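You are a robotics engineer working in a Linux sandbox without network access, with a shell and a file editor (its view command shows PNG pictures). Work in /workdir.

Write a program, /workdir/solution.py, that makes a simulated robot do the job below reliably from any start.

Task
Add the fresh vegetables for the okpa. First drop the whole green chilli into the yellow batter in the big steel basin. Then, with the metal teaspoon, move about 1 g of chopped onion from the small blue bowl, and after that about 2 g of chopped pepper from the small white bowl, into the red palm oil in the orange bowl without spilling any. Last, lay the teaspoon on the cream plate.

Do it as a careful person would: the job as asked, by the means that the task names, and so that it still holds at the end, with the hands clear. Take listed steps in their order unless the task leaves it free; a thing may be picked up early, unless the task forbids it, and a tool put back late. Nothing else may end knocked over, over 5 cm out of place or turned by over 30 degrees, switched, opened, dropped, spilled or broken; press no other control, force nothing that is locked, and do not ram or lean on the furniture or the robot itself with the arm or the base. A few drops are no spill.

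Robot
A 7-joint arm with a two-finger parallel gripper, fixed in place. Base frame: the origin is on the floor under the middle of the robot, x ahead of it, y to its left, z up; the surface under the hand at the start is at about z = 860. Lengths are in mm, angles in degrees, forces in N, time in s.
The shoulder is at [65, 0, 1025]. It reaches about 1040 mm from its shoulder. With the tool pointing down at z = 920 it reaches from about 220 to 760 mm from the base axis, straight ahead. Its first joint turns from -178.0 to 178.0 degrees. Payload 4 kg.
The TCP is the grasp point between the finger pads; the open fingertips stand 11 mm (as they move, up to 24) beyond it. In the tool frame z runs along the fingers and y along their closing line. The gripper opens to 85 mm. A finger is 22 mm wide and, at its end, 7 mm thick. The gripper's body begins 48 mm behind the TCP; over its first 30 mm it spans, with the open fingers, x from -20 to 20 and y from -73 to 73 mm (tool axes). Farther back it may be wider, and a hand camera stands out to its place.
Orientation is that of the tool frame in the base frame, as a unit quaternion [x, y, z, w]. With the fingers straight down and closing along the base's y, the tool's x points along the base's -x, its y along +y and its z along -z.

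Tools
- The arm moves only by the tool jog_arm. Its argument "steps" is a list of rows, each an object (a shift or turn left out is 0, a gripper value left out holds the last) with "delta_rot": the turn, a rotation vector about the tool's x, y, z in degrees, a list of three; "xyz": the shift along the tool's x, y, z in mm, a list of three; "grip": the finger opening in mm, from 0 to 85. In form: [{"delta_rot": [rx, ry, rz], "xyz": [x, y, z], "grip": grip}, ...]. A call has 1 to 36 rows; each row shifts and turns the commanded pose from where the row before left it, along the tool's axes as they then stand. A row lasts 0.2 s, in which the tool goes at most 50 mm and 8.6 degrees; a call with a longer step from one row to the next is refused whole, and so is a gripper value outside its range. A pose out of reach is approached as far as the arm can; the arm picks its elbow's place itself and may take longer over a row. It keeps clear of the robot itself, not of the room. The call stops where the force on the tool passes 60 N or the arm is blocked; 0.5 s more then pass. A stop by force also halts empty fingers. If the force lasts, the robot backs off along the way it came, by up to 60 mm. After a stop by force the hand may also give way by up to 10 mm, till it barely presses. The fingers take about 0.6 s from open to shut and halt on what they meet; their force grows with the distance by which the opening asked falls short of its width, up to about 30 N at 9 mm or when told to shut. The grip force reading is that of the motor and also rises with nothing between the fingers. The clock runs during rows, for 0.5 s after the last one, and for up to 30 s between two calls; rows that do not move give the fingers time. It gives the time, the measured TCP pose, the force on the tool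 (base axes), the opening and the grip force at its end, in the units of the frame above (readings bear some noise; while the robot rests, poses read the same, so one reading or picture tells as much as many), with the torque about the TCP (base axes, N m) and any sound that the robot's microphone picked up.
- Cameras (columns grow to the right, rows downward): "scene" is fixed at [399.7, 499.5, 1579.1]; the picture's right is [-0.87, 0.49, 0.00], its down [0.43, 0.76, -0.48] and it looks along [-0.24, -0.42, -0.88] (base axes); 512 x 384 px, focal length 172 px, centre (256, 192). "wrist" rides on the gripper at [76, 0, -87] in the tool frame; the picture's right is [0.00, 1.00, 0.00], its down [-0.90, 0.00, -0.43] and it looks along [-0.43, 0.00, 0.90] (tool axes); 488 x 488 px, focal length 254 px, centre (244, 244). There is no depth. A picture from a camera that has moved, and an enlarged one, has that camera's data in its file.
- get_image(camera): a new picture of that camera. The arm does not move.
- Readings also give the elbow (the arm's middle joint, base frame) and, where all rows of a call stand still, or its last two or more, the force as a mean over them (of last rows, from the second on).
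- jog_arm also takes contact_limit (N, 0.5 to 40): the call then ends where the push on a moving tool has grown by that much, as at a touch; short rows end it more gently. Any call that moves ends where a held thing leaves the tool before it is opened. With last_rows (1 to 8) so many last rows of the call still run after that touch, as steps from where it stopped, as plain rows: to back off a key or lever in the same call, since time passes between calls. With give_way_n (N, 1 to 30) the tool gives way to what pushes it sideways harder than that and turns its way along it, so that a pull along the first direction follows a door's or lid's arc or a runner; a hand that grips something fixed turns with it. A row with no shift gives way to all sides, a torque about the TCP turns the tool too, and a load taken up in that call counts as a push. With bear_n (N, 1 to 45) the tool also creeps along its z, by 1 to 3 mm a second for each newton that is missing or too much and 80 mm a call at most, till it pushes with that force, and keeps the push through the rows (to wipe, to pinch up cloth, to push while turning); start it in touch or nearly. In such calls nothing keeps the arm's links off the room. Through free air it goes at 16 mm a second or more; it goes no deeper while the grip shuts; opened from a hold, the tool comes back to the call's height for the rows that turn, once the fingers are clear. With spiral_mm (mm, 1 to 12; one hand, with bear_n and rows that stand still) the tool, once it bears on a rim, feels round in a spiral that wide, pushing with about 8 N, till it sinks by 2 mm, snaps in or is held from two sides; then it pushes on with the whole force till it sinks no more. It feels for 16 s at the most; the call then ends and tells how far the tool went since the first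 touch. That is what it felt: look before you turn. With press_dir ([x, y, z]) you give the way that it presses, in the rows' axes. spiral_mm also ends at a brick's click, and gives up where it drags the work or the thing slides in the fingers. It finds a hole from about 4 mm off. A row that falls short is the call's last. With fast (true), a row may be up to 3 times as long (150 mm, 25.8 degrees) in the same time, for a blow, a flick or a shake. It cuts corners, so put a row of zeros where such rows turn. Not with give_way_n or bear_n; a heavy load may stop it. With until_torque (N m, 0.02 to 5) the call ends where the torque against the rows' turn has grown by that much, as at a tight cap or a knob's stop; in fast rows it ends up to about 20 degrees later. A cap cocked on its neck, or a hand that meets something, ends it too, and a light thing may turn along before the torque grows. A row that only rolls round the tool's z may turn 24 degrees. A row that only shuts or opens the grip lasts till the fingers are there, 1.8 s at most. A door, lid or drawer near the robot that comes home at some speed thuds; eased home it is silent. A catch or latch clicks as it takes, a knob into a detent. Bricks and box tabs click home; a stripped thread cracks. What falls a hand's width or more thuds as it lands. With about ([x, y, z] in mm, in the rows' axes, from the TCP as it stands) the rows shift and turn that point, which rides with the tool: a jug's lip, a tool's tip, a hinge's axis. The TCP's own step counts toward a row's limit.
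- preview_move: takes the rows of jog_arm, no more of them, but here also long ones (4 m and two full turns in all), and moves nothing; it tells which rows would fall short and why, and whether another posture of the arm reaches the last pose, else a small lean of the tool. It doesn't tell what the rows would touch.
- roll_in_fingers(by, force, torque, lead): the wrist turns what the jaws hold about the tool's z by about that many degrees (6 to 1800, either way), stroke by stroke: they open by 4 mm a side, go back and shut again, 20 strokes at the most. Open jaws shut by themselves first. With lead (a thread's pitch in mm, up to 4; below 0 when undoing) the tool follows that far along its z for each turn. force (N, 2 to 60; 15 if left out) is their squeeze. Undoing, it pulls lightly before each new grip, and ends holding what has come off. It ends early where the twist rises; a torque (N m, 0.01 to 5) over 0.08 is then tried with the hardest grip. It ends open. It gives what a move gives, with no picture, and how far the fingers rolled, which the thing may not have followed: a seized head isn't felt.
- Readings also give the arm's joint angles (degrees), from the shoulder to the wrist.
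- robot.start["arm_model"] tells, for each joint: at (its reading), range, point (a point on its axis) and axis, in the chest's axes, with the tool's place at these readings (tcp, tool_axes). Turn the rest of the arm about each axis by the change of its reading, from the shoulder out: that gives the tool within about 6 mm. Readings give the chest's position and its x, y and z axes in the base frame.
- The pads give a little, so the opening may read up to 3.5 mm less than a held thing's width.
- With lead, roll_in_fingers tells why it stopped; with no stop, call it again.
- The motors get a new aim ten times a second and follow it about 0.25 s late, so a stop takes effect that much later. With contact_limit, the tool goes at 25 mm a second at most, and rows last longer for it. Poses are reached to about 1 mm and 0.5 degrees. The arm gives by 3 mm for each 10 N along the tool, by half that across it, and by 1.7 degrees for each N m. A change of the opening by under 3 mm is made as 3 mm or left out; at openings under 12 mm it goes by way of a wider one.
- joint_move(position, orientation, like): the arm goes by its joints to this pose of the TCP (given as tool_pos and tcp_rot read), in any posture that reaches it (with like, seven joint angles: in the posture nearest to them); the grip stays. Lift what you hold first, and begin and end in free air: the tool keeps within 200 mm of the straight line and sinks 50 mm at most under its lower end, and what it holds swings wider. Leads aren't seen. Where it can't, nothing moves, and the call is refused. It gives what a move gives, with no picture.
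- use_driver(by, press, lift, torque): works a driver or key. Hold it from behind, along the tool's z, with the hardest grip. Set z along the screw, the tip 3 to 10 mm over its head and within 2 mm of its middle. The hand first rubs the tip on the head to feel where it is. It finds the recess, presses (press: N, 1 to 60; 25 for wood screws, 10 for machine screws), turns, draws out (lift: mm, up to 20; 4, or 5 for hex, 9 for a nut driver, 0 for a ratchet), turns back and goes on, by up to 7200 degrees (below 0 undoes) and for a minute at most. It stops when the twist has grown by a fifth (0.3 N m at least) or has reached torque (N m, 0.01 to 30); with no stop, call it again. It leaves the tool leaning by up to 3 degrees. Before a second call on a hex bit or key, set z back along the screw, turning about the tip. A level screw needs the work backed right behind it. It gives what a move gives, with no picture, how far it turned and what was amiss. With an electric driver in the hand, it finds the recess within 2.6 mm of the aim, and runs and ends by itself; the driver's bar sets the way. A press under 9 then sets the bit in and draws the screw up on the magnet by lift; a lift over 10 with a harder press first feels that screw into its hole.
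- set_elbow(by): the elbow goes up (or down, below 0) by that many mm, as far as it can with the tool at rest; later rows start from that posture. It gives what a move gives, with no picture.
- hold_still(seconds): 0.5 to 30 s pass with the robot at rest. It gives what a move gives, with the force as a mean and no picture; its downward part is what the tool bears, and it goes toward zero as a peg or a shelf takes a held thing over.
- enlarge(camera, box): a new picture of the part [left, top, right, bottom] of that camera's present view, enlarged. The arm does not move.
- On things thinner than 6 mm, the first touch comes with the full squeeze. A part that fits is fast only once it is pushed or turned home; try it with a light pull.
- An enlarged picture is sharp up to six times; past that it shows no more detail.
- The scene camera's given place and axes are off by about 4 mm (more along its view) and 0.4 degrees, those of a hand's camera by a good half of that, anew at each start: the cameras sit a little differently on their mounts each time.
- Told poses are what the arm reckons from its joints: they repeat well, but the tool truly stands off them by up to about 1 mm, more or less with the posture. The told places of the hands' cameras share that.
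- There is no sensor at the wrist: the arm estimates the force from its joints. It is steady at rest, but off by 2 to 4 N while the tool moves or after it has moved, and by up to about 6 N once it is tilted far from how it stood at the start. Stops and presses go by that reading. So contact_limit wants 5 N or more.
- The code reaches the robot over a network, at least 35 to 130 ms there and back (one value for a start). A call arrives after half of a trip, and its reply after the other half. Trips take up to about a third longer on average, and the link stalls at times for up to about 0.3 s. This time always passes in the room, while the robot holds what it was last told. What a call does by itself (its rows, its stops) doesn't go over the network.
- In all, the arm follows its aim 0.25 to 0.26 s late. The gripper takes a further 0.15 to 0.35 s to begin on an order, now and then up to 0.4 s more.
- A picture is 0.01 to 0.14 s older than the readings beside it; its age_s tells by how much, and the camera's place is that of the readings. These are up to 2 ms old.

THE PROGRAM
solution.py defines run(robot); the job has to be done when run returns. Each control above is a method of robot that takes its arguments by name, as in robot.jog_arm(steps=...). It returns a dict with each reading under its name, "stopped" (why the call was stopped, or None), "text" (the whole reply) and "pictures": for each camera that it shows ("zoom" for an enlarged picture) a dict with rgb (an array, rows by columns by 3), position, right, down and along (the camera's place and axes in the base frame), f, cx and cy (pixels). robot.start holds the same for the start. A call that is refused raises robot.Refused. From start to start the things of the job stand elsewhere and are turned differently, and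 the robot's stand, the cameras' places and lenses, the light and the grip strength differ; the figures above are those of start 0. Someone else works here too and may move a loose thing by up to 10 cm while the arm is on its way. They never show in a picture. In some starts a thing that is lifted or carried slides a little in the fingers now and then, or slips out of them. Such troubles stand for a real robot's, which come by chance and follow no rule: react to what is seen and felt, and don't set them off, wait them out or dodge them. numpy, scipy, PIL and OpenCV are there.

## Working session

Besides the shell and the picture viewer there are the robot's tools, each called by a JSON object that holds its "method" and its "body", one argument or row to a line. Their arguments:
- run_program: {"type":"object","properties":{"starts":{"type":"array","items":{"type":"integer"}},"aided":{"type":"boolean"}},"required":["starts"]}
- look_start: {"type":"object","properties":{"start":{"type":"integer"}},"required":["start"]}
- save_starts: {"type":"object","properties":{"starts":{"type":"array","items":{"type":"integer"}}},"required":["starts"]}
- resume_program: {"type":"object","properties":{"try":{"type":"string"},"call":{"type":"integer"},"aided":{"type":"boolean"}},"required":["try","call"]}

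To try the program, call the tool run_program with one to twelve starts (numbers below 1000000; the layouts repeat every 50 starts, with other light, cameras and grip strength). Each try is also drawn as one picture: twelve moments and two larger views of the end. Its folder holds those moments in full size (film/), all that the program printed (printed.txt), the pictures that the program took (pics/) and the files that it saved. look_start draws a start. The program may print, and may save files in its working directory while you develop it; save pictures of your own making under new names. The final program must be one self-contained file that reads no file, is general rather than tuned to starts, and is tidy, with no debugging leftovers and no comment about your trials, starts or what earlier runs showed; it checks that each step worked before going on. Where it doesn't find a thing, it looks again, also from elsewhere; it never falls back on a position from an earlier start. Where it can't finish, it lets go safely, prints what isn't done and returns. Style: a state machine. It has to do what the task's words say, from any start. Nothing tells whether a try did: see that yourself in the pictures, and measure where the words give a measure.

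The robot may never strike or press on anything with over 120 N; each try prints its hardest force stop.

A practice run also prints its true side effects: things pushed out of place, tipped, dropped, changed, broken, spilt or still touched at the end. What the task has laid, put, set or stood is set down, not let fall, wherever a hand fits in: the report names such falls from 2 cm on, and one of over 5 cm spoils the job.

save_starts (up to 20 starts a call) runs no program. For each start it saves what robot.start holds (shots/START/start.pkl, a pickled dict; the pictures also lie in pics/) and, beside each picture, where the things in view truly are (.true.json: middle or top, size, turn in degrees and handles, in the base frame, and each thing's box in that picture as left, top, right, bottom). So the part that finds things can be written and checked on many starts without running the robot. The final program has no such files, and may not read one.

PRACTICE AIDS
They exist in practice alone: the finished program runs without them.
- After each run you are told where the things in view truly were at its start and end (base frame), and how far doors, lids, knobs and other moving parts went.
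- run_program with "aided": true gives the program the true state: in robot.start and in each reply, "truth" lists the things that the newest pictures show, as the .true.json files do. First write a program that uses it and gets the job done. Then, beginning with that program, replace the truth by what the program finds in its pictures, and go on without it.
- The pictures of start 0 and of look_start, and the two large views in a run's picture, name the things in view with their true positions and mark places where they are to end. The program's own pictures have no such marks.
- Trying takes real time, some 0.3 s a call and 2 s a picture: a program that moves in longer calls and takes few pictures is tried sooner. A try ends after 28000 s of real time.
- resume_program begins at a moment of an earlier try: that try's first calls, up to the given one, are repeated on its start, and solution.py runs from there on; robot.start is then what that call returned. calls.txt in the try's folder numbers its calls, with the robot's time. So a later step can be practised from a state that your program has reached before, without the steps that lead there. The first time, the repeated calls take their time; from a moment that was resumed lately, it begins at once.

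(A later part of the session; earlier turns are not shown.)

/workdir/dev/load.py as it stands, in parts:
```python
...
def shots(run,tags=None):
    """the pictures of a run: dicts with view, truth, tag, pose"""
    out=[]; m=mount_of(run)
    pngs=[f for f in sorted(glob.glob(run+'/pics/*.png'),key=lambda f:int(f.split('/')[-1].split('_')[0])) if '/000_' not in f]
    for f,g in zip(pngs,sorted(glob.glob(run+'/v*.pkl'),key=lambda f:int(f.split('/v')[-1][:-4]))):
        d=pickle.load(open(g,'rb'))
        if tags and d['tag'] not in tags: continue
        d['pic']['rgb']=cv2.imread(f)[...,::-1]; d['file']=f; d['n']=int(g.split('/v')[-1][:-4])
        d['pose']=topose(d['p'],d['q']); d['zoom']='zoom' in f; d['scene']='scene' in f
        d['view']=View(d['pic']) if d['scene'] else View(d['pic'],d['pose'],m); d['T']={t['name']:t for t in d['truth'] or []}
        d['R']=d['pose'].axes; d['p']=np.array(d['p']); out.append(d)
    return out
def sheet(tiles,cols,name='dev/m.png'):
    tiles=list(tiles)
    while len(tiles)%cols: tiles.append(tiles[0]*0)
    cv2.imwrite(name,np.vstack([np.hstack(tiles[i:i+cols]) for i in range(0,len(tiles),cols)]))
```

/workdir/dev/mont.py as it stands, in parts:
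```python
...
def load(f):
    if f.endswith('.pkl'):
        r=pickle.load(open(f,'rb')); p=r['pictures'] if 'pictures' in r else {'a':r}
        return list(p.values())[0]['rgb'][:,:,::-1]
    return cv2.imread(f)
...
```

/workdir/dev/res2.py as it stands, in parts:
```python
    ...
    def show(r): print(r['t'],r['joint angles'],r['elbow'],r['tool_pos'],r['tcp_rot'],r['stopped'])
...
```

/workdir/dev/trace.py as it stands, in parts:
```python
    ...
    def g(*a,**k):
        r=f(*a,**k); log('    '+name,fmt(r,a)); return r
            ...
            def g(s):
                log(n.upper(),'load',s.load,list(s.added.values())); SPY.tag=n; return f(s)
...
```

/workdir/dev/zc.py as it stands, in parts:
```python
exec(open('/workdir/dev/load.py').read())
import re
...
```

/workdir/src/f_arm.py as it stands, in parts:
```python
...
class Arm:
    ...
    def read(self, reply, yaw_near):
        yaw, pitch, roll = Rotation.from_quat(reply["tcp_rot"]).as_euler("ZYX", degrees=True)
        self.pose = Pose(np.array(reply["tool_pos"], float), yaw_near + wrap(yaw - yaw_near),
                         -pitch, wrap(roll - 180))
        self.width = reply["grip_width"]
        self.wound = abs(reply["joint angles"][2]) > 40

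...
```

```bash
cd /workdir && cat > dev/show.py <<'EOF'
exec(open('/workdir/dev/load.py').read())
# usage: show.py SIZE COLS run:n,n,n ...
T=[]; size=int(sys.argv[1])
for a in sys.argv[3:]:
    run,ns=a.split(':'); run='runs/'+run
    vs=sorted(int(g.split('/v')[-1][:-4]) for g in glob.glob(run+'/v*.pkl'))
    pngs=[f for f in sorted(glob.glob(run+'/pics/*.png'),key=lambda f:int(f.split('/')[-1].split('_')[0]))][-len(vs):]
    F=dict(zip(vs,pngs))
    for n in map(int,ns.split(',')):
        im=cv2.imread(F[n])
        if 'wrist' in F[n]: im=im[0:340,74:414]
        im=cv2.resize(im,(size,size),interpolation=cv2.INTER_AREA); cv2.putText(im,str(n),(2,14),0,.5,(0,255,255),1); T.append(im)
sheet(T,int(sys.argv[2]))
EOF
awk '/#133 /,/#151 /' runs/100_start60/log.txt | grep -v "picture$" | cut -c1-140; python dev/show.py 310 4 100_start60:138,139,141,142 100_start56:102,105 100_start51:110,113
```

```text
  #133 t195.0 rows 15 [256 514 988] 2 17 0 F [0 0 0] w 6.8 j [ 73  32 -10 -87]  
  #134 t196.2 rows 3 [257 513 955] 2 17 0 F [-2  0  1] w 6.8 j [ 73  34 -10 -88]  
    fit_hold #135 [48  0 34 18  0  0] q0.68 depth 18 | err [ 1  0 -1] pitch 1/3
    rim blue bowl 0.86 [0.6 0.1]
  #136 t198.9 rows 7 [298 515 954] 2 -26 0 F [-1  1  0] w 6.8 j [ 47  54 -22 -59]  
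    stroke 23 3
  #137 t202.1 rows 12 [284 515 944] 2 23 0 F [-1  2 -2] w 6.4 j [ 76  35  -5 -91]  
COUNT load None [3]
    fit_hold #138 [46 -1 35 20  0  3] q0.60 depth 18 | err [ 2  0 -1] pitch -3/5
    fit_hold #138 [46 -1 35 20  0  3] q0.60 depth 18 | err [ 2  0 -1] pitch -3/5
    pieces #139 [4.2  0.01] [46.24, -0.56, 35.2, 20.02, 0.24, 2.51]
  #140 t207.0 rows 11 [266 514 985] 2 33 0 F [-2  1 -2] w 6.4 j [  86   32    1 -100]  
    fit_hold #141 [46  0 36 20  0  2] q0.68 depth 19 | err [ 0 -1 -1] pitch -14/14
    pieces #142 [1.03 0.  ] [45.94, -0.35, 35.68, 20.07, 0.15, 2.06]
PUT_BACK load 2 [3]
  #144 t209.7 rows 3 [263 536 976] -17 33 0 F [-1  0 -2] w 6.4 j [  88   43    4 -109]  
  #145 t211.8 rows 4 [254 538 948] -17 19 0 F [-2 -1  0] w 6.4 j [  80   42   -1 -104]  
    fit_hold #146 [46  0 36 20  0  2] q0.65 depth 19 | err [ 1  1 -1] pitch 0/3
    rim blue bowl 0.86 [-0.2  0.2]
  #147 t216.3 rows 16 [310 523 990] -17 -55 0 F [2 1 1] w 6.4 j [ 34  62 -27 -69]  
  #148 t219.1 rows 11 [267 535 995] -17 20 0 F [0 0 0] w 6.4 j [  78   40   -3 -101]  
RECOUNT load 2 [3]
    fit_hold #149 [46  0 36 20  0  2] q0.61 depth 19 | err [ 2  0 -1] pitch 0/3
    pieces #150 [0. 0.] [46.05, -0.35, 35.83, 20.37, 0.3, 1.58]
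SCOOP load 0 [3]
  #152 t224.1 rows 18 [355 453 990] 112 20 0 F [0 2 2] w 6.4 j [ 16  38 -53  47]  
  #153 t225.5 rows 3 [355 454 955] 112 20 0 F [0 1 1] w 6.4 j [ 17  40 -52  46]  
    fit_hold #154 [45 -1 37 21  0  0] q0.60 depth 19 | err [ 1  0 -1] pitch 1/5
    fit_hold #154 [45 -1 37 21  0  0] q0.60 depth 19 | err [ 1  0 -1] pitch 1/5
    rim blue bowl 0.86 [-0.1  0.1]
  #155 t229.7 rows 7 [340 493 953] 112 -22 0 F [-1  1 -1] w 6.4 j [ 60  56 -27  35]  
    stroke 23 113
  #156 t232.9 rows 12 [346 480 943] 112 26 0 F [2 1 2] w 6.4 j [ 16  42 -52  50]  
COUNT load None [3]
    fit_hold #157 [45 -1 38 21  1 -1] q0.64 depth 20 | err [1 0 1] pitch -6/8
    pieces #158 [2.19 0.83] [44.85, -0.61, 37.58, 20.62, 0.87, -1.33]
  #159 t236.3 rows 11 [352 463 987] 112 34 0 F [2 0 1] w 6.4 j [  5  42 -60  56]  
    fit_hold #160 [43 -1 38 24  0 -1] q0.62 depth 19 | err [1 0 0] pitch -11/13
    pieces #161 [2.01 0.  ] [42.87, -0.99, 37.82, 23.59, 0.49, -1.42]
POUR load 2 [3]
  #163 t243.5 rows 24 [555 308 976] -54 37 0 F [-3  0  0] w 6.0 j [ 69  50  43 -94]  
  #164 t244.7 rows 3 [551 314 968] -54 23 0 F [-1  1  0] w 6.0 j [ 62  46  37 -88]  
    fit_hold #165 [35 -1 37 20  1  2] q0.67 depth 22 | err [-2  0  4] pitch -4/7
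    rim orange bowl 0.91 [-0.3  0.3]
  #166 t246.4 rows 3 [560 302 982] -54 33 0 F [-2  2  0] w 6.0 j [ 66  48  41 -91]  
POUR load 2 [3]
  #168 t248.3 rows 1 [559 301 982] -54 33 0 F [-1  1  0] w 6.0 j [ 66  48  41 -91]  
  #169 t249.5 rows 3 [555 307 973] -54 20 0 F [-1  1 -1] w 6.0 j [ 58  44  36 -85]  
    fit_hold #170 [32  0 37 18  0  2] q0.61 depth 24 | err [-2  0  6] pitch -2/11
    rim orange bowl 0.96 [ 0.  -0.6]
  #171 t254.0 rows 17 [589 261 978] -54 -57 0 F [ 1 -1  0] w 6.0 j [  5  63   5 -60]  
  #172 t257.0 rows 11 [ 565  295 1002] -54 18 0 F [-1  0  0] w 6.0 j [ 55  43  34 -83]  
RECOUNT load 2 [3]
    fit_hold #173 [32  0 37 19  0  3] q0.66 depth 24 | err [-3  0  6] pitch 0/13
    pieces #174 [0.01 0.01] [31.84, -0.27, 37.24, 18.59, -0.19, 2.61]
SET_DOWN load 0 [5]
  #176 t264.3 rows 30 [ 355  238 1007] -179 18 0 F [0 1 2] w 5.6 j [ 14  26 -25 142]  
  #177 t265.7 rows 4 [354 236 920] 179 18 0 F [-1  0  1] w 5.6 j [ 16  31 -23 142]  
    fit_hold #178 [23  0 29 10  1 -2] q0.50 depth 21 | err [-8  1  6] pitch -8/20
    fit_hold #178 [25  0 40 43  2  1] q0.55 depth 14 | err [ 4  1 -7] pitch 24/20
  #179 t269.6 rows 7 [358 238 888] -179 42 0 F [0 0 8] w 5.6 j [ 12  51 -24 148]  
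  #180 t271.4 rows 2 [358 238 888] -179 42 0 F [0 0 3] w 20.0 j [ 12  51 -24 148]  
  #181 t272.8 rows 4 [358 237 917] -179 42 0 F [0 0 0] w 20.0 j [ 12  48 -24 147]  
  #182 t274.1 rows 3 [ 358  238 1007] -179 43 0 F [0 0 1] w 20.0 j [ 12  43 -26 144]  
PICK_SPOON load 0 [5]
  #183 t275.1 rows 2 [ 358  238 1006] -179 43 0 F [1 0 1] w 20.0 j [ 12  43 -26 144]  
  #185 t276.9 rows 5 [ 415  238 1171] -179 11 0 F [0 1 0] w 20.0 j [ 17  26 -25 141]  
    fit_spoon r-1 q0.77 err [-0.3 -0.7 -7. ] tilt 0
  #188 t279.4 rows 5 [370 236 976] -179 12 0 F [0 1 2] w 20.0 j [ 15  25 -25 141]  
  #189 t280.4 rows 2 [372 237 916] -179 12 0 F [0 1 1] w 20.0 j [ 15  29 -25 140]  
    fit_spoon r-1 q0.69 err [-0.5  0.1 -7. ] tilt 0
  #191 t282.5 rows 1 [371 237 887] -179 12 0 F [-1  1  1] w 20.0 j [ 16  32 -24 140]  
  #192 t284.0 rows 2 [371 237 887] -179 12 0 F [-1  1  1] w 6.8 j [ 16  32 -24 139]  
  #193 t286.0 rows 7 [ 371  236 1008] -179 11 0 F [-1  0  0] w 6.8 j [ 14  23 -27 140]  
    fit_hold #194 [54  0 29 13  0 -1] q0.77 depth 17 | err [ 1  0 -2] pitch 1/0
SCOOP load 0 [5]
  #196 t289.2 rows 9 [386 473 987] 142 12 0 F [-1  0  0] w 6.8 j [ 40  41 -18  89]  
  #197 t290.5 rows 3 [386 472 954] 142 12 0 F [0 0 0] w 6.8 j [ 41  42 -16  91]  
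    fit_hold #198 [54  0 30 13  0  2] q0.58 depth 18 | err [ 0 -1  0] pitch -0/1
    fit_hold #198 [54  0 30 13  0  2] q0.58 depth 18 | err [ 0 -1  0] pitch -0/1
    rim blue bowl 0.90 [-0.6 -0.3]
  #199 t294.3 rows 7 [352 499 956] 142 -31 0 F [ 0  2 -1] w 6.8 j [75 49  1 63]  
    stroke 23 143
  #200 t297.4 rows 12 [364 490 942] 142 17 0 F [0 1 1] w 6.8 j [ 38  44 -21  89]  
COUNT load None [5]
    fit_hold #201 [54  0 30 13  0 -2] q0.65 depth 18 | err [ 2  0 -1] pitch -4/5
    pieces #202 [3.65 2.18] [54.06, 0.04, 30.03, 13.32, -0.2, -2.21]
  #203 t300.8 rows 11 [379 478 984] 142 27 0 F [1 0 0] w 6.8 j [ 30  44 -26  95]  
    fit_hold #204 [54  0 31 14  0 -1] q0.67 depth 18 | err [ 0  0 -1] pitch -14/15
    pieces #205 [3.81 0.  ] [54.1, -0.18, 30.61, 13.65, 0.04, -0.75]
PUT_BACK load 4 [5]
  #207 t302.4 rows 1 [383 474 973] 142 27 0 F [2 0 1] w 6.8 j [ 29  45 -26  96]  
  #208 t303.8 rows 4 [390 469 948] 142 13 0 F [-1  2  2] w 6.8 j [ 38  43 -21  89]  
    fit_hold #209 [54  0 31 13  0 -3] q0.61 depth 19 | err [0 0 0] pitch -0/1
    rim blue bowl 0.89 [-0.6 -0.9]
  #210 t308.3 rows 17 [345 504 994] 141 -62 0 F [-2  1  0] w 6.8 j [87 62  9 62]  
  #211 t311.2 rows 11 [382 475 995] 142 12 0 F [0 0 0] w 6.8 j [ 40  40 -18  88]  
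RECOUNT load 4 [5]
    fit_hold #212 [54  0 30 13  0 -1] q0.64 depth 18 | err [ 1  0 -1] pitch 0/1
    pieces #213 [0.01 0.01] [54.05, -0.26, 30.07, 13.37, -0.02, -0.84]
SCOOP load 0 [5]
  #215 t317.4 rows 24 [260 538 989] -17 13 0 F [-2  0  0] w 6.8 j [ 90  40  28 -84]  
  #216 t318.6 rows 3 [258 538 954] -17 13 0 F [ 0  0 -1] w 6.8 j [ 90  42  28 -86]  
    fit_hold #217 [54  0 30 13  0  0] q0.67 depth 18 | err [ 0  0 -1] pitch -1/1
    rim blue bowl 0.85 [-0.1  0.8]
  #218 t321.3 rows 7 [301 526 957] -17 -32 0 F [0 0 2] w 6.8 j [ 54  49  10 -59]  
    stroke 22 -17
  #219 t324.4 rows 12 [288 531 942] -17 17 0 F [0 0 0] w 6.8 j [ 91  44  31 -85]  
COUNT load None [5]
    fit_hold #220 [54 -1 30 13  0  0] q0.67 depth 18 | err [ 1  0 -1] pitch -4/5
    pieces #221 [2.76 1.48] [53.56, -0.53, 29.95, 13.21, 0.48, -0.19]
  #222 t327.8 rows 11 [269 536 984] -17 26 0 F [-1  2  0] w 6.8 j [100  44  36 -89]  
    fit_hold #223 [53  0 31 14  0  0] q0.67 depth 18 | err [ 1 -1 -1] pitch -13/14
    pieces #224 [2.92 0.95] [53.32, -0.48, 30.68, 13.71, 0.42, -0.24]
PUT_BACK load 3 [5]
  #226 t329.4 rows 1 [262 537 974] -17 27 0 F [-2  1  0] w 6.8 j [101  45  36 -91]  
  #227 t330.8 rows 4 [256 541 948] -17 13 0 F [-2  1  1] w 6.8 j [ 92  43  30 -85]  
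    fit_hold #228 [53 -1 30 13  0  0] q0.68 depth 18 | err [ 0  0 -1] pitch -0/3
    rim blue bowl 0.87 [-0.3  0.9]
  #229 t335.3 rows 17 [309 524 993] -17 -62 0 F [-1  1  0] w 6.8 j [ 42  62   3 -59]  
  #230 t338.3 rows 11 [264 537 994] -17 12 0 F [-2  2  0] w 6.8 j [ 89  40  28 -84]  
RECOUNT load 3 [5]
    fit_hold #231 [51 -1 33 16  0  0] q0.61 depth 19 | err [1 0 0] pitch 3/4
    pieces #232 [0. 0.] [50.7, -0.68, 32.59, 15.82, 0.44, 0.43]
SCOOP load 0 [5]
  #234 t343.7 rows 20 [368 459 991] 122 15 0 F [ 0  1 -1] w 6.8 j [ 39  33 -14  74]  
  #235 t344.9 rows 3 [368 458 954] 122 15 0 F [1 1 1] w 6.8 j [ 39  35 -14  75]  
    fit_hold #236 [51  0 33 16  0  2] q0.63 depth 19 | err [0 0 0] pitch 0/3
    rim blue bowl 0.90 [-0.8 -0.1]
  #237 t347.7 rows 8 [344 492 958] 122 -30 0 F [-1  2 -1] w 6.8 j [73 55  2 52]  
    stroke 19 123
  #238 t351.4 rows 15 [360 468 963] 122 27 0 F [1 1 0] w 6.8 j [ 29  36 -23  83]  
COUNT load None [5]
    fit_hold #239 [51  0 33 16  1  4] q0.65 depth 19 | err [1 0 0] pitch -11/13
    pieces #240 [0.98 0.03] [51.06, -0.26, 33.1, 16.41, 0.68, 3.86]
  #241 t354.6 rows 10 [364 464 984] 122 30 0 F [1 1 0] w 6.8 j [ 25  35 -25  85]  
    fit_hold #242 [51 -1 34 17  1  1] q0.65 depth 19 | err [ 1  0 -1] pitch -14/16
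    pieces #243 [1.04 0.  ] [50.9, -0.55, 33.7, 16.83, 0.63, 0.91]
POUR load 1 [5]
  #245 t361.6 rows 24 [554 311 974] -54 30 0 F [-2  2 -1] w 6.4 j [ 71  52  56 -82]  
  #246 t363.6 rows 3 [548 317 966] -54 16 0 F [-1  2  0] w 6.0 j [ 64  48  52 -76]  
    fit_hold #247 [40 -1 36 20  0  5] q0.70 depth 20 | err [0 0 1] pitch 4/9
    rim orange bowl 0.90 [ 0.  -0.1]
  #248 t365.5 rows 4 [558 303 979] -54 34 0 F [-2  1 -1] w 6.0 j [ 73  53  59 -83]  
POUR load 1 [5]
  #250 t367.4 rows 1 [558 304 979] -54 34 0 F [-2  2 -1] w 6.0 j [ 72  53  58 -82]  
  #251 t368.6 rows 3 [554 310 969] -54 20 0 F [-1  1  1] w 6.0 j [ 66  49  53 -78]  
    fit_hold #252 [40 -1 35 20  1  3] q0.73 depth 19 | err [0 0 0] pitch -0/7
    rim orange bowl 0.92 [-0.  0.]
  #253 t373.1 rows 17 [583 267 984] -54 -55 0 F [2 1 1] w 6.0 j [ 10  61  17 -57]  
  #254 t375.9 rows 11 [560 302 997] -54 20 0 F [-2  1  0] w 6.0 j [ 62  46  46 -80]  
RECOUNT load 1 [5]
    fit_hold #255 [40 -1 35 20  0  4] q0.77 depth 19 | err [1 0 1] pitch -0/7
    pieces #256 [0.01 0.  ] [39.75, -0.66, 35.01, 20.13, 0.3, 3.8]
  #257 t378.5 rows 7 [ 402  206 1080] -54 9 0 F [-1  2 -1] w 6.0 j [ 77  15  51 -81]  
  #258 joint_move t381.4 [ 42  12   4  87   9  82 -94] None
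SET_DOWN load 0 [6]
  #260 t388.2 rows 30 [ 362  238 1000] -179 20 0 F [1 0 1] w 6.0 j [ 20  27 -16 146]  
  #261 t389.6 rows 4 [362 238 915] -179 19 0 F [1 2 0] w 6.0 j [ 20  32 -14 148]  
    fit_hold #262 [40 -1 35 21  0  6] q0.73 depth 19 | err [0 0 0] pitch 1/8
  #263 t391.6 rows 5 [362 238 890] -179 20 0 F [0 1 1] w 6.0 j [ 20  34 -15 148]  
  #264 t392.9 rows 2 [362 238 890] -179 20 0 F [0 1 1] w 20.0 j [ 20  34 -15 148]  
  #265 t394.3 rows 4 [362 238 920] -179 20 0 F [0 1 1] w 20.0 j [ 20  32 -15 147]  
  #266 t395.5 rows 3 [ 362  238 1010] -179 20 0 F [-1  0  1] w 20.0 j [ 20  26 -15 146]  
PICK_SPOON load 0 [6]
  #267 t396.6 rows 2 [ 362  238 1010] -179 20 0 F [-1  0  1] w 20.0 j [ 20  26 -15 146]  
  #269 t398.3 rows 5 [ 414  238 1171] -179 11 0 F [1 0 1] w 20.0 j [ 22  25 -15 144]  
    fit_spoon r-10 q0.74 err [-0.3 -0.3 -7. ] tilt 13
  #272 t400.9 rows 5 [372 235 976] -179 12 0 F [0 0 0] w 20.0 j [ 21  24 -16 145]  
  #273 t401.9 rows 2 [372 235 917] -178 12 0 F [-1  2  0] w 20.0 j [ 21  28 -16 145]  
    fit_spoon r-9 q0.77 err [-0.2  0.4 -7. ] tilt 13
  #275 t403.4 rows 2 [371 234 976] -178 11 0 F [1 0 0] w 20.0 j [ 22  23 -15 146]  
NUDGE_SPOON load 0 [6]
  #277 t404.9 rows 2 [372 234 976] -179 11 0 F [ 1  0 -1] w 0.0 j [ 21  23 -15 145]  
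  #278 t406.0 rows 2 [ 415  237 1006] -178 6 0 F [-1  1  1] w 0.0 j [ 21  23 -14 146]  
  #279 t407.2 rows 3 [414 235 899] -179 6 0 F [0 0 0] w 0.0 j [ 21  30 -14 144]  
  #280 t408.4 rows 3 [415 237 887] -179 5 0 F [-1  1  5] w 0.0 j [ 23  30 -12 145]  
  #281 t410.4 rows 6 [ 414  237 1006] -179 5 0 F [0 1 0] w 0.0 j [ 21  22 -14 145]  
PICK_SPOON load 0 [6]
  #282 t412.0 rows 2 [ 414  237 1006] -179 5 0 F [0 1 0] w 20.0 j [ 22  22 -14 145]  
  #284 t413.8 rows 5 [ 415  237 1170] -179 11 0 F [-1  0  0] w 20.0 j [ 21  25 -16 144]  
    fit_spoon r-1 q0.77 err [ 0.2 -0.6 -7. ] tilt 0
  #287 t416.3 rows 5 [371 236 977] -179 12 0 F [-2  0  1] w 20.0 j [ 21  24 -16 145]  
  #288 t417.5 rows 2 [373 235 916] -179 12 0 F [0 0 0] w 20.0 j [ 22  28 -14 145]  
    fit_spoon r-1 q0.68 err [ 0.3  0.2 -7. ] tilt 0
  #290 t419.7 rows 1 [373 237 886] -179 11 0 F [0 0 2] w 20.0 j [ 22  30 -14 145]  
  #291 t421.1 rows 2 [373 237 886] -179 11 0 F [0 0 2] w 7.2 j [ 22  30 -14 145]  
  #292 t423.2 rows 7 [ 373  236 1007] -179 11 0 F [0 0 1] w 7.2 j [ 22  22 -15 145]  
    fit_hold #293 [55  0 28 13  0 -1] q0.76 depth 16 | err [ 1  0 -2] pitch 1/0
SCOOP load 0 [6]
  #295 t426.4 rows 10 [397 495 988] 162 12 0 F [ 0 -1  1] w 7.2 j [ 45  48 -12 110]  
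  #296 t427.6 rows 3 [399 494 953] 162 12 0 F [0 1 1] w 7.2 j [ 45  48 -12 110]  
    fit_hold #297 [55  0 29 13  0  0] q0.67 depth 17 | err [ 1  0 -1] pitch 1/1
    rim blue bowl 0.90 [-0.3 -0.4]
  #298 t430.2 rows 7 [359 508 956] 162 -31 0 F [0 3 0] w 6.8 j [79 42  6 78]  
    stroke 23 163
  #299 t434.0 rows 12 [371 503 939] 162 18 0 F [0 1 1] w 6.8 j [ 43  50 -16 109]  
COUNT load None [6]
    fit_hold #300 [54  0 31 16  0  1] q0.65 depth 17 | err [ 1  0 -1] pitch -2/4
    pieces #301 [2.26 1.62] [53.87, -0.4, 31.4, 15.84, 0.27, 0.65]
  #302 t437.4 rows 11 [390 499 983] 162 29 0 F [1 1 0] w 6.8 j [ 38  56 -18 111]  
    fit_hold #303 [54  0 32 16  0  1] q0.66 depth 17 | err [ 1  0 -1] pitch -13/15
    pieces #304 [1.99 0.  ] [53.86, -0.46, 32.42, 16.39, 0.29, 0.61]
PUT_BACK load 2 [6]
  #306 t439.0 rows 1 [396 496 973] 162 30 0 F [ 0  1 -1] w 6.8 j [ 37  57 -18 113]  
  #307 t440.4 rows 4 [405 494 947] 162 16 0 F [0 1 0] w 6.8 j [ 43  51 -14 111]  
    fit_hold #308 [54  0 32 16  0  3] q0.66 depth 18 | err [ 1  0 -1] pitch 0/3
    rim blue bowl 0.90 [-0.  -0.2]
  #309 t444.7 rows 16 [350 511 994] 162 -59 0 F [-2  2  0] w 6.8 j [95 49 17 64]  
  #310 t447.6 rows 11 [395 497 993] 162 16 0 F [-1  0  1] w 6.8 j [ 44  49 -13 110]  
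RECOUNT load 2 [6]
    fit_hold #311 [49  0 33 18  0 -1] q0.53 depth 18 | err [ 1 -1 -1] pitch 1/3
    fit_hold #311 [49  0 33 18  0 -1] q0.53 depth 18 | err [ 1 -1 -1] pitch 1/3
    pieces #312 [0.01 0.01] [49.42, -0.46, 33.44, 18.15, 0.17, -1.34]
SCOOP load 0 [6]
  #314 t455.1 rows 20 [261 501 989] 12 18 0 F [ 0  1 -1] w 6.8 j [100  31  36 -56]  
  #315 t456.3 rows 3 [260 501 953] 12 18 0 F [ 0  2 -1] w 6.8 j [ 99  33  35 -56]  
    fit_hold #316 [49 -1 33 17  0  2] q0.65 depth 17 | err [ 1  0 -1] pitch -1/3
    rim blue bowl 0.85 [-0.4  0.4]
  #317 t459.1 rows 7 [301 510 953] 12 -26 0 F [-1  2  0] w 6.8 j [ 61  56  18 -38]  
    stroke 24 12
  #318 t462.0 rows 11 [288 508 943] 12 22 0 F [-1  1 -2] w 6.4 j [100  35  38 -55]  
COUNT load None [6]
    fit_hold #319 [45 -1 32 18  1  0] q0.68 depth 17 | err [ 1  0 -2] pitch -4/5
    pieces #320 [0.03 0.  ] [44.98, -0.58, 32.12, 18.41, 0.65, 0.3]
  #321 t466.1 rows 11 [274 505 984] 12 32 0 F [0 0 0] w 6.4 j [120  38  62 -54]  
< truncated lines 227-325 >
..., 31.31, 14.49, 0.29, 1.09]
  #405 t587.6 rows 11 [435 424 986] -57 28 0 F [-2  0  1] w 6.8 j [  77   51   42 -103]  
    fit_hold #406 [51 -1 32 15  0 -3] q0.71 depth 19 | err [ 1  0 -1] pitch -13/15
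    pieces #407 [2.94 0.03] [50.87, -0.71, 32.43, 15.35, 0.18, -2.97]
POUR load 3 [7, 2]
  #409 t590.5 rows 6 [553 311 974] -54 29 0 F [-2  3 -2] w 6.8 j [ 66  48  42 -89]  
  #410 t591.7 rows 3 [550 316 968] -54 15 0 F [-1  2 -1] w 6.8 j [ 57  44  36 -83]  
    fit_hold #411 [51 -1 30 13  1 -2] q0.70 depth 18 | err [ 0  0 -1] pitch -2/3
    rim orange bowl 0.91 [-0.9 -0.3]
  #412 t596.1 rows 17 [580 270 990] -53 -62 0 F [2 0 1] w 6.8 j [  6  64   6 -59]  
  #413 t599.1 rows 11 [556 307 994] -54 13 0 F [-1  0  0] w 6.8 j [ 54  43  35 -81]  
RECOUNT load 3 [7, 2]
    fit_hold #414 [49  0 30 15  0  0] q0.75 depth 17 | err [ 1  0 -2] pitch 1/3
    pieces #415 [0. 0.] [49.1, -0.39, 30.02, 14.66, 0.26, 0.37]
SCOOP load 0 [7, 5]
  #417 t601.9 rows 7 [403 393 990] -17 14 0 F [0 1 1] w 6.8 j [ 74  30  27 -68]  
  #418 t603.1 rows 3 [402 394 954] -17 14 0 F [-2 -1  0] w 6.8 j [ 74  32  28 -68]  
    fit_hold #419 [49  0 31 15  0  0] q0.66 depth 18 | err [ 1  1 -2] pitch 1/3
    rim white bowl 0.93 [ 0.1 -0.3]
  #420 t605.8 rows 7 [442 382 953] -17 -28 0 F [0 0 1] w 6.8 j [ 38  49  13 -43]  
    stroke 23 -18
  #421 t609.6 rows 12 [430 385 941] -17 20 0 F [-1  1  0] w 6.4 j [ 78  34  33 -69]  
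COUNT load None [7, 5]
    fit_hold #422 [45 -1 33 17  0 -1] q0.70 depth 18 | err [ 1  0 -1] pitch -3/4
    pieces #423 [2.   1.63] [44.53, -0.57, 32.63, 17.31, 0.45, -1.07]
  #424 t613.0 rows 11 [414 390 987] -17 31 0 F [-1  1 -1] w 6.4 j [ 91  33  41 -79]  
    fit_hold #425 [45  0 33 17  0 -1] q0.69 depth 18 | err [ 0  1 -1] pitch -14/14
    pieces #426 [2.07 0.  ] [44.63, -0.41, 32.87, 17.4, 0.38, -0.89]
POUR load 2 [7, 5]
  #428 t616.5 rows 6 [555 307 978] -54 31 0 F [-1  1 -1] w 6.0 j [ 68  48  45 -88]  
  #429 t618.5 rows 3 [552 310 966] -54 17 0 F [-1  3  1] w 6.0 j [ 59  45  39 -82]  
    fit_hold #430 [41  0 34 20  0  0] q0.76 depth 18 | err [ 1  0 -2] pitch 2/5
    rim orange bowl 0.93 [-0. -0.]
  #431 t622.9 rows 16 [584 269 984] -54 -56 0 F [1 0 1] w 6.0 j [  8  62  10 -59]  
  #432 t625.8 rows 11 [559 303 995] -54 19 0 F [-3  2  1] w 6.0 j [ 59  44  40 -82]  
RECOUNT load 2 [7, 5]
    fit_hold #433 [39  0 34 19  1  0] q0.78 depth 18 | err [ 1  1 -2] pitch -0/3
    pieces #434 [0.01 0.  ] [39.49, -0.4, 33.69, 19.47, 0.61, 0.45]
  #435 t628.6 rows 7 [ 402  207 1079] -54 9 0 F [0 1 0] w 6.0 j [ 71  14  42 -85]  
  #436 joint_move t631.1 [ 43  12   5  87   9  81 -94] None
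SET_DOWN load 0 [7, 7]
  #438 t637.9 rows 30 [ 361  238 1000] -179 19 0 F [0 2 1] w 6.0 j [ 20  26 -16 146]  
  #439 t639.3 rows 4 [361 236 914] -179 19 0 F [-1  1  1] w 6.0 j [ 21  31 -14 148]  
    fit_hold #440 [36  0 34 19  0  5] q0.70 depth 20 | err [0 0 0] pitch -1/4
  #441 t641.5 rows 5 [358 236 892] -179 18 0 F [-1  1  1] w 6.0 j [ 21  32 -14 147]  
  #442 t642.9 rows 2 [358 236 892] -179 18 0 F [-1  1  2] w 20.0 j [ 21  32 -14 147]  
  #443 t644.4 rows 4 [358 237 922] -179 18 0 F [0 0 0] w 20.0 j [ 21  30 -15 147]  
  #444 t645.6 rows 3 [ 358  237 1012] -179 18 0 F [-1  1  1] w 20.0 j [ 20  24 -16 145]  
PICK_SPOON load 0 [7, 7]
  #445 t646.6 rows 2 [ 358  237 1011] -179 18 0 F [-1  1  1] w 20.0 j [ 20  25 -16 145]  
  #447 t648.4 rows 5 [ 415  237 1170] 179 12 0 F [0 0 0] w 20.0 j [ 22  25 -14 144]  
    fit_spoon r2 q0.78 err [-0.9 -1.8 -7. ] tilt 5
  #450 t651.6 rows 5 [374 236 977] -179 11 0 F [1 1 0] w 20.0 j [ 22  23 -14 145]  
  #451 t652.6 rows 2 [372 236 917] -179 12 0 F [-1  0  1] w 20.0 j [ 22  28 -15 145]  
    fit_spoon r11 q0.70 err [ 1.  -1.6 -7. ] tilt 5
  #453 t654.1 rows 2 [372 235 977] -179 12 0 F [0 2 1] w 20.0 j [ 21  23 -16 145]  
NUDGE_SPOON load 0 [7, 7]
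  #455 t655.7 rows 2 [372 235 977] 179 11 0 F [0 1 2] w 0.0 j [ 21  23 -16 144]  
  #456 t656.8 rows 2 [ 417  236 1005] -178 6 0 F [-2  1  0] w 0.0 j [ 21  23 -15 146]  
  #457 t658.0 rows 3 [416 238 900] -178 5 0 F [0 0 1] w 0.0 j [ 22  30 -14 145]  
  #458 t659.2 rows 3 [417 237 887] -178 5 0 F [-1  1  6] w 0.0 j [ 22  31 -13 145]  
  #459 t661.2 rows 6 [ 417  236 1005] -178 5 0 F [0 0 0] w 0.0 j [ 22  23 -14 146]  
PICK_SPOON load 0 [7, 7]
  #460 t662.7 rows 2 [ 417  236 1005] -178 5 0 F [0 0 0] w 20.0 j [ 22  23 -14 146]  
  #462 t664.4 rows 5 [ 418  237 1170] -178 12 0 F [-1  0  0] w 20.0 j [ 22  26 -15 145]  
    fit_spoon r-1 q0.77 err [-0.6 -1.1 -7. ] tilt 0
  #465 t666.9 rows 5 [372 235 977] -179 12 0 F [0 1 1] w 20.0 j [ 21  23 -15 145]  
  #466 t668.0 rows 2 [374 235 917] -179 12 0 F [0 0 1] w 20.0 j [ 21  28 -15 145]  
    fit_spoon r-0 q0.70 err [-0.9  0.1 -7. ] tilt 0
  #468 t670.1 rows 1 [372 236 886] -179 11 0 F [0 0 1] w 20.0 j [ 23  30 -13 145]  
  #469 t671.7 rows 2 [372 236 886] -179 11 0 F [0 0 1] w 6.8 j [ 23  30 -13 145]  
  #470 t673.7 rows 7 [ 372  236 1006] -179 11 0 F [-2  1 -1] w 0.0 j [ 21  22 -16 145] stopped in row 7: the held thing left the tool; the c
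RECOVER load 0 [7, 7]
  #472 t676.7 rows 2 [ 372  236 1006] -179 11 0 F [-2  1 -1] w 26.0 j [ 21  22 -16 145]  
  #473 t678.2 rows 4 [ 372  235 1036] -179 11 0 F [1 0 0] w 26.0 j [ 21  20 -16 144]  
  #474 t679.0 rows 1 [ 372  235 1039] -179 11 0 F [1 0 0] w 26.0 j [ 21  20 -16 144]  
FETCH_SPOON load 0 [7, 7]
  #475 t680.5 rows 2 [ 372  235 1039] -179 11 0 F [1 0 0] w 22.0 j [ 21  20 -16 144]  
  #477 t682.1 rows 4 [ 389  209 1175] -179 5 -4 F [0 1 0] w 22.0 j [ 16  13 -16 149]  
    fit_spoon r8 q0.20 err [-42.    2.1  -7. ] tilt 13
  #480 t685.6 rows 10 [ 439  122 1108] 115 12 0 F [-1  1  0] w 22.0 j [  6  14  -3 107]  
  #484 t688.0 rows 6 [ 361  263 1110] 139 11 0 F [0 0 1] w 22.0 j [ 24  14 -11 104]  
    rim steel basin 0.00 [-1.8 -0.3]
    rim steel basin 0.00 [-1.8 -0.3]
    rim blue bowl 0.00 [0.  0.9]
    rim blue bowl 0.93 [-1.  -2.1]
    rim white bowl 0.97 [-2.3 -2.3]
    rim orange bowl 0.94 [-2.  -1.6]
    rim cream plate 0.00 [-1.3  0.5]
    rim cream plate 0.00 [-1.3  0.5]
    fit_spoon r-9 q0.61 err [-1.1 -0.  -7. ] tilt 13
    fit_spoon r-1 q0.43 err [101.4  70.5  -7. ] tilt 13
    fit_spoon r1 q0.38 err [98.8 10.7 -7. ] tilt 13
    fit_spoon r9 q0.28 err [-257.2  -33.9   -7. ] tilt 13
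    fit_spoon r-13 q0.72 err [-1.3  1.1 -7. ] tilt 13
    fit_spoon r10 q0.34 err [99.4 11.8 -7. ] tilt 13
    fit_spoon r11 q0.30 err [70.1 -2.4 -7. ] tilt 13
    fit_spoon r-13 q0.38 err [93.3 28.7 -7. ] tilt 13
    fit_spoon r-9 q0.57 err [-0.6  0.8 -7. ] tilt 13
    fit_spoon r-9 q0.36 err [-327.8   10.5   -7. ] tilt 13
    fit_spoon r-9 q0.47 err [-287.4    0.9   -7. ] tilt 13
    fit_spoon r9 q0.26 err [ 96.  200.4  -7. ] tilt 13
    fit_spoon r-9 q0.54 err [ 0.3  0.2 -7. ] tilt 13
    fit_spoon r-1 q0.37 err [-134.9  -61.    -7. ] tilt 13
    fit_spoon r10 q0.45 err [-93.7   4.4  -7. ] tilt 13
    fit_spoon r-9 q0.19 err [-209.1  157.    -7. ] tilt 13
  #488 t697.0 rows 6 [ 436  212 1173] 179 5 -4 F [-1  1  2] w 22.0 j [ 15  20 -16 150]  
    fit_spoon r-11 q0.74 err [-0.4  0.3 -7. ] tilt 13
PICK_SPOON load 0 [7, 7]
  #490 t698.8 rows 2 [ 437  212 1173] 179 5 -4 F [-1  1  2] w 18.9 j [ 15  20 -16 150]  
  #492 t699.8 rows 1 [ 438  213 1174] -179 5 -4 F [-1  1  2] w 18.9 j [ 16  20 -16 150]  
    fit_spoon r-11 q0.75 err [-0.6 -0.4 -7. ] tilt 13
  #495 t702.4 rows 5 [430 235 977] -179 11 0 F [0 1 1] w 18.9 j [ 19  30 -15 147]  
  #496 t703.5 rows 2 [431 236 916] -179 12 0 F [-1  2  1] w 18.9 j [ 19  34 -15 147]  
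    fit_spoon r-8 q0.74 err [-0.6 -0.1 -7. ] tilt 13
  #498 t704.9 rows 2 [431 236 977] -179 11 0 F [-1  1  1] w 18.9 j [ 18  30 -16 147]  
NUDGE_SPOON load 0 [7, 7]
  #500 t706.5 rows 2 [431 236 977] -179 11 0 F [-1  1  1] w 0.0 j [ 18  30 -16 147]  
  #501 t707.7 rows 3 [ 468  236 1005] -179 -5 0 F [-1  2  0] w 0.0 j [ 21  21 -15 142]  
  #502 t709.0 rows 3 [468 237 900] 179 -6 0 F [-1  0  1] w 0.0 j [ 24  28 -12 138]  
  #503 t710.2 rows 3 [469 236 889] -179 -5 0 F [-2  1  6] w 0.0 j [ 23  29 -12 138]  
  #504 t711.4 rows 3 [463 243 888] -179 -6 0 F [ 1 -3 12] w 0.0 j [ 25  29 -12 136]  
  #505 t713.4 rows 6 [ 460  243 1002] -179 -5 0 F [-1  1 -1] w 0.0 j [ 23  21 -15 140]  
PICK_SPOON load 0 [7, 7]
  #506 t714.8 rows 2 [ 460  244 1002] -179 -5 0 F [-1  1  0] w 20.0 j [ 23  21 -15 140]  
  #508 t716.6 rows 5 [ 430  219 1173] -179 5 -4 F [0 0 0] w 20.0 j [ 17  19 -15 149]  
    fit_spoon r0 q0.78 err [ 0.6 -1.2 -7. ] tilt 5
  #511 t719.2 rows 5 [422 242 977] 179 12 0 F [-1  1  1] w 20.0 j [ 20  29 -14 146]  
  #512 t720.2 rows 2 [423 243 916] 179 12 0 F [0 1 1] w 20.0 j [ 20  33 -15 146]  
    fit_spoon r1 q0.72 err [-0.4 -0.7 -7. ] tilt 5
  #514 t722.3 rows 1 [423 244 887] 179 11 0 F [1 2 1] w 20.0 j [ 21  35 -13 146]  
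  #515 t723.7 rows 2 [422 243 886] -179 11 0 F [0 2 1] w 7.2 j [ 21  35 -13 147]  
  #516 t725.8 rows 7 [ 422  243 1007] -179 11 0 F [ 0  2 -2] w 7.2 j [ 20  28 -15 146]  
    fit_hold #517 [55  0 28 12  0  3] q0.78 depth 17 | err [ 1 -1 -1] pitch 1/5
SCOOP load 0 [7, 7]
  #519 t733.1 rows 30 [407 415 989] -37 12 0 F [1 1 1] w 6.8 j [ 76  37  36 -82]  
  #520 t734.3 rows 3 [408 416 953] -37 12 0 F [-1  2  0] w 6.8 j [ 76  39  35 -82]  
    fit_hold #521 [53  0 31 15  0  3] q0.62 depth 18 | err [ 1  0 -2] pitch 3/5
    rim white bowl 0.92 [ 0.1 -0.5]
  #522 t737.0 rows 7 [442 394 957] -37 -32 0 F [1 1 0] w 6.8 j [ 38  45  18 -54]  
    stroke 18 -38
  #523 t740.6 rows 15 [421 408 961] -37 27 0 F [-1  1 -1] w 6.8 j [ 86  44  44 -88]  
COUNT load None [7, 7]
    fit_hold #524 [53  0 33 16  0  1] q0.81 depth 18 | err [ 1  0 -1] pitch -12/12
    pieces #525 [2.08 0.88] [52.7, -0.44, 32.5, 15.88, 0.48, 1.14]
  #526 t744.2 rows 10 [417 412 984] -37 29 0 F [-2  1 -1] w 6.8 j [ 88  43  45 -89]  
    fit_hold #527 [53  0 33 16  0  2] q0.69 depth 18 | err [1 0 0] pitch -13/14
    pieces #528 [2.07 0.  ] [52.85, -0.37, 33.06, 16.2, 0.44, 2.06]
POUR load 2 [7, 7]
  #530 t746.9 rows 6 [550 310 974] -54 30 0 F [-2  2  0] w 6.8 j [ 68  49  48 -86]  
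  #531 t748.2 rows 3 [546 317 967] -55 16 0 F [-1  0  1] w 6.8 j [ 61  45  42 -81]  
    fit_hold #532 [53  0 31 15  0  1] q0.76 depth 18 | err [ 0  0 -2] pitch -1/3
    rim orange bowl 0.95 [-0.3  0.3]
  #533 t752.7 rows 17 [581 272 992] -54 -60 0 F [2 0 2] w 6.8 j [  7  63  10 -59]  
  #534 t755.5 rows 11 [555 310 995] -54 15 0 F [-1  0  1] w 6.8 j [ 57  44  40 -80]  
RECOUNT load 2 [7, 7]
    fit_hold #535 [53  0 31 15  0  1] q0.80 depth 18 | err [ 1  1 -1] pitch -0/3
    pieces #536 [0.01 0.  ] [53.05, -0.42, 31.09, 15.04, 0.39, 0.53]
SCOOP load 0 [7, 9]
  #538 t758.4 rows 7 [396 383 988] -7 15 0 F [1 0 0] w 6.8 j [ 77  27  31 -57]  
  #539 t759.6 rows 3 [396 383 953] -7 14 0 F [-1  1  0] w 6.8 j [ 76  29  30 -57]  
    fit_hold #540 [53  0 32 16  0  3] q0.66 depth 18 | err [ 1  1 -1] pitch 1/3
    rim white bowl 0.92 [0.3 0.1]
  #541 t762.5 rows 8 [436 376 959] -7 -32 0 F [0 1 2] w 6.8 j [ 38  53  14 -36]  
    stroke 16 -8
  #542 t766.4 rows 16 [410 380 961] -7 28 0 F [0 1 0] w 6.8 j [ 91  30  43 -66]  
COUNT load None [7, 9]
    fit_hold #543 [49 -1 34 18  1  2] q0.75 depth 18 | err [ 1  1 -1] pitch -10/11
    pieces #544 [2.98 1.13] [49.14, -0.51, 34.25, 18.21, 0.76, 2.0]
  #545 t769.7 rows 10 [408 381 984] -7 32 0 F [-1  2 -1] w 6.8 j [ 97  29  47 -71]  
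    fit_hold #546 [49 -1 35 18  1  0] q0.65 depth 19 | err [ 1  0 -1] pitch -14/15
    pieces #547 [2.79 0.  ] [49.39, -0.53, 34.66, 18.38, 0.54, -0.33]
POUR load 3 [7, 9]
  #549 t772.6 rows 6 [553 310 974] -54 32 0 F [-3  2 -1] w 6.8 j [ 70  51  50 -87]  
  #550 t773.9 rows 3 [549 317 968] -54 18 0 F [ 0  1 -1] w 6.8 j [ 63  46  45 -81]  
    fit_hold #551 [50  0 33 18  1  2] q0.74 depth 18 | err [ 2  0 -2] pitch -1/3
    rim orange bowl 0.91 [-0.3 -0.1]
  #552 t778.4 rows 17 [580 271 990] -54 -58 0 F [1 0 1] w 6.8 j [  9  62  14 -58]  
  #553 t781.2 rows 11 [555 307 994] -54 18 0 F [-1  0  0] w 6.8 j [ 60  45  43 -80]  
RECOUNT load 3 [7, 9]
    fit_hold #554 [50  0 33 17  1  1] q0.77 depth 18 | err [ 2  0 -2] pitch -1/3
    pieces #555 [0.01 0.01] [49.58, -0.44, 32.62, 17.22, 0.59, 0.89]
  #556 t783.9 rows 7 [ 400  211 1080] -54 10 0 F [-2  2  0] w 6.4 j [ 76  15  48 -83]  
  #557 joint_move t786.6 [ 44  12   6  87   8  82 -94] None
SCOOP load 0 [7, 12]
  #559 t791.7 rows 20 [473 304 988] 92 17 0 F [-1  0 -1] w 6.4 j [ 11  27 -23  64]  
  #560 t792.9 rows 3 [473 302 954] 92 16 0 F [0 1 0] w 6.4 j [ 12  29 -23  64]  
    fit_hold #561 [46  0 36 21  0  1] q0.57 depth 18 | err [ 2  0 -1] pitch 4/5
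    fit_hold #561 [46  0 36 21  0  1] q0.57 depth 18 | err [ 2  0 -1] pitch 4/5
    rim white bowl 0.93 [-0.9 -0.3]
  #562 t796.9 rows 7 [470 341 958] 91 -27 0 F [-1  1  1] w 6.4 j [47 50 -8 39]  
    stroke 14 92
  #563 t800.8 rows 16 [472 316 962] 91 33 0 F [1 1 1] w 6.4 j [ -7  32 -39  77]  
COUNT load None [7, 12]
    fit_hold #564 [45 -1 37 22  0  0] q0.71 depth 19 | err [ 1 -1  0] pitch -12/14
    pieces #565 [4.14 1.1 ] [44.8, -0.8, 36.91, 21.5, 0.27, 0.12]
  #566 t804.1 rows 10 [471 313 986] 92 35 0 F [1 0 0] w 6.4 j [-10  31 -42  78]  
    fit_hold #567 [45 -1 37 22  0  3] q0.61 depth 19 | err [ 1 -1  0] pitch -13/16
    pieces #568 [3.92 0.  ] [45.01, -0.71, 37.4, 21.95, 0.46, 2.99]
POUR load 4 [7, 12]
  #570 t809.9 rows 20 [554 309 976] -54 35 0 F [-2  2  1] w 6.4 j [ 76  58  69 -78]  
  #571 t811.1 rows 3 [551 315 967] -54 21 0 F [-2  2  1] w 6.4 j [ 70  53  63 -73]  
    fit_hold #572 [45 -1 36 22  0  3] q0.74 depth 18 | err [ 0  0 -2] pitch -0/6
    rim orange bowl 0.91 [-0.3  0.4]
  #573 t816.5 rows 17 [580 271 989] -54 -54 0 F [1 2 1] w 6.4 j [ 12  60  20 -57]  
  #574 t819.3 rows 11 [556 306 995] -54 21 0 F [-1  1  0] w 6.4 j [ 64  47  50 -79]  
RECOUNT load 4 [7, 12]
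    fit_hold #575 [45 -1 35 21  1  1] q0.77 depth 18 | err [ 2  0 -2] pitch -1/6
    pieces #576 [0.01 0.01] [44.96, -0.69, 35.23, 20.56, 0.56, 0.5]
NEXT_PORTION load 0 [7, 16]
  #577 t822.7 rows 7 [ 400  210 1080] -54 9 0 F [-1  0  0] w 6.4 j [ 81  16  56 -80]  
  #578 joint_move t825.8 [ 44  12   6  87   9  81 -94] None
LAY_SPOON load 0 [7, 16]
  #580 t829.5 rows 13 [ 649   -2 1000] -50 20 0 F [-2  2  0] w 6.4 j [ 16  32  13 -61]  
  #581 t831.1 rows 5 [648  -2 940] -50 20 0 F [-1  1  1] w 6.4 j [ 17  36  13 -63]  
    fit_hold #582 [43 -1 37 22  1  2] q0.60 depth 18 | err [ 1  0 -1] pitch 2/7
    fit_hold #582 [43 -1 37 22  1  2] q0.60 depth 18 | err [ 1  0 -1] pitch 2/7
    rim cream plate 0.96 [ 1.6 -0.4]
  #583 t835.8 rows 9 [651  -4 900] -50 22 0 F [-1  2  1] w 6.4 j [ 18  38  15 -66]  
  #584 t837.2 rows 2 [651  -4 900] -50 22 0 F [0 2 2] w 20.0 j [ 18  38  15 -67]  
  #585 t838.6 rows 4 [651  -4 930] -50 22 0 F [-1  1  0] w 20.0 j [ 18  36  15 -65]  
  #586 t839.9 rows 3 [ 650   -5 1020] -50 22 0 F [-2  2  0] w 20.0 j [ 18  31  14 -61]  
CHECK load 0 [7, 16]
  #588 t841.4 rows 4 [ 622   36 1169] -50 11 0 F [ 0  0 -1] w 20.0 j [ 14  33  12 -54]  
    fit_spoon r5 q0.63 err [ 1.  3. -6.] tilt 3
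    rim cream plate 0.95 [0.8 1.2]
```

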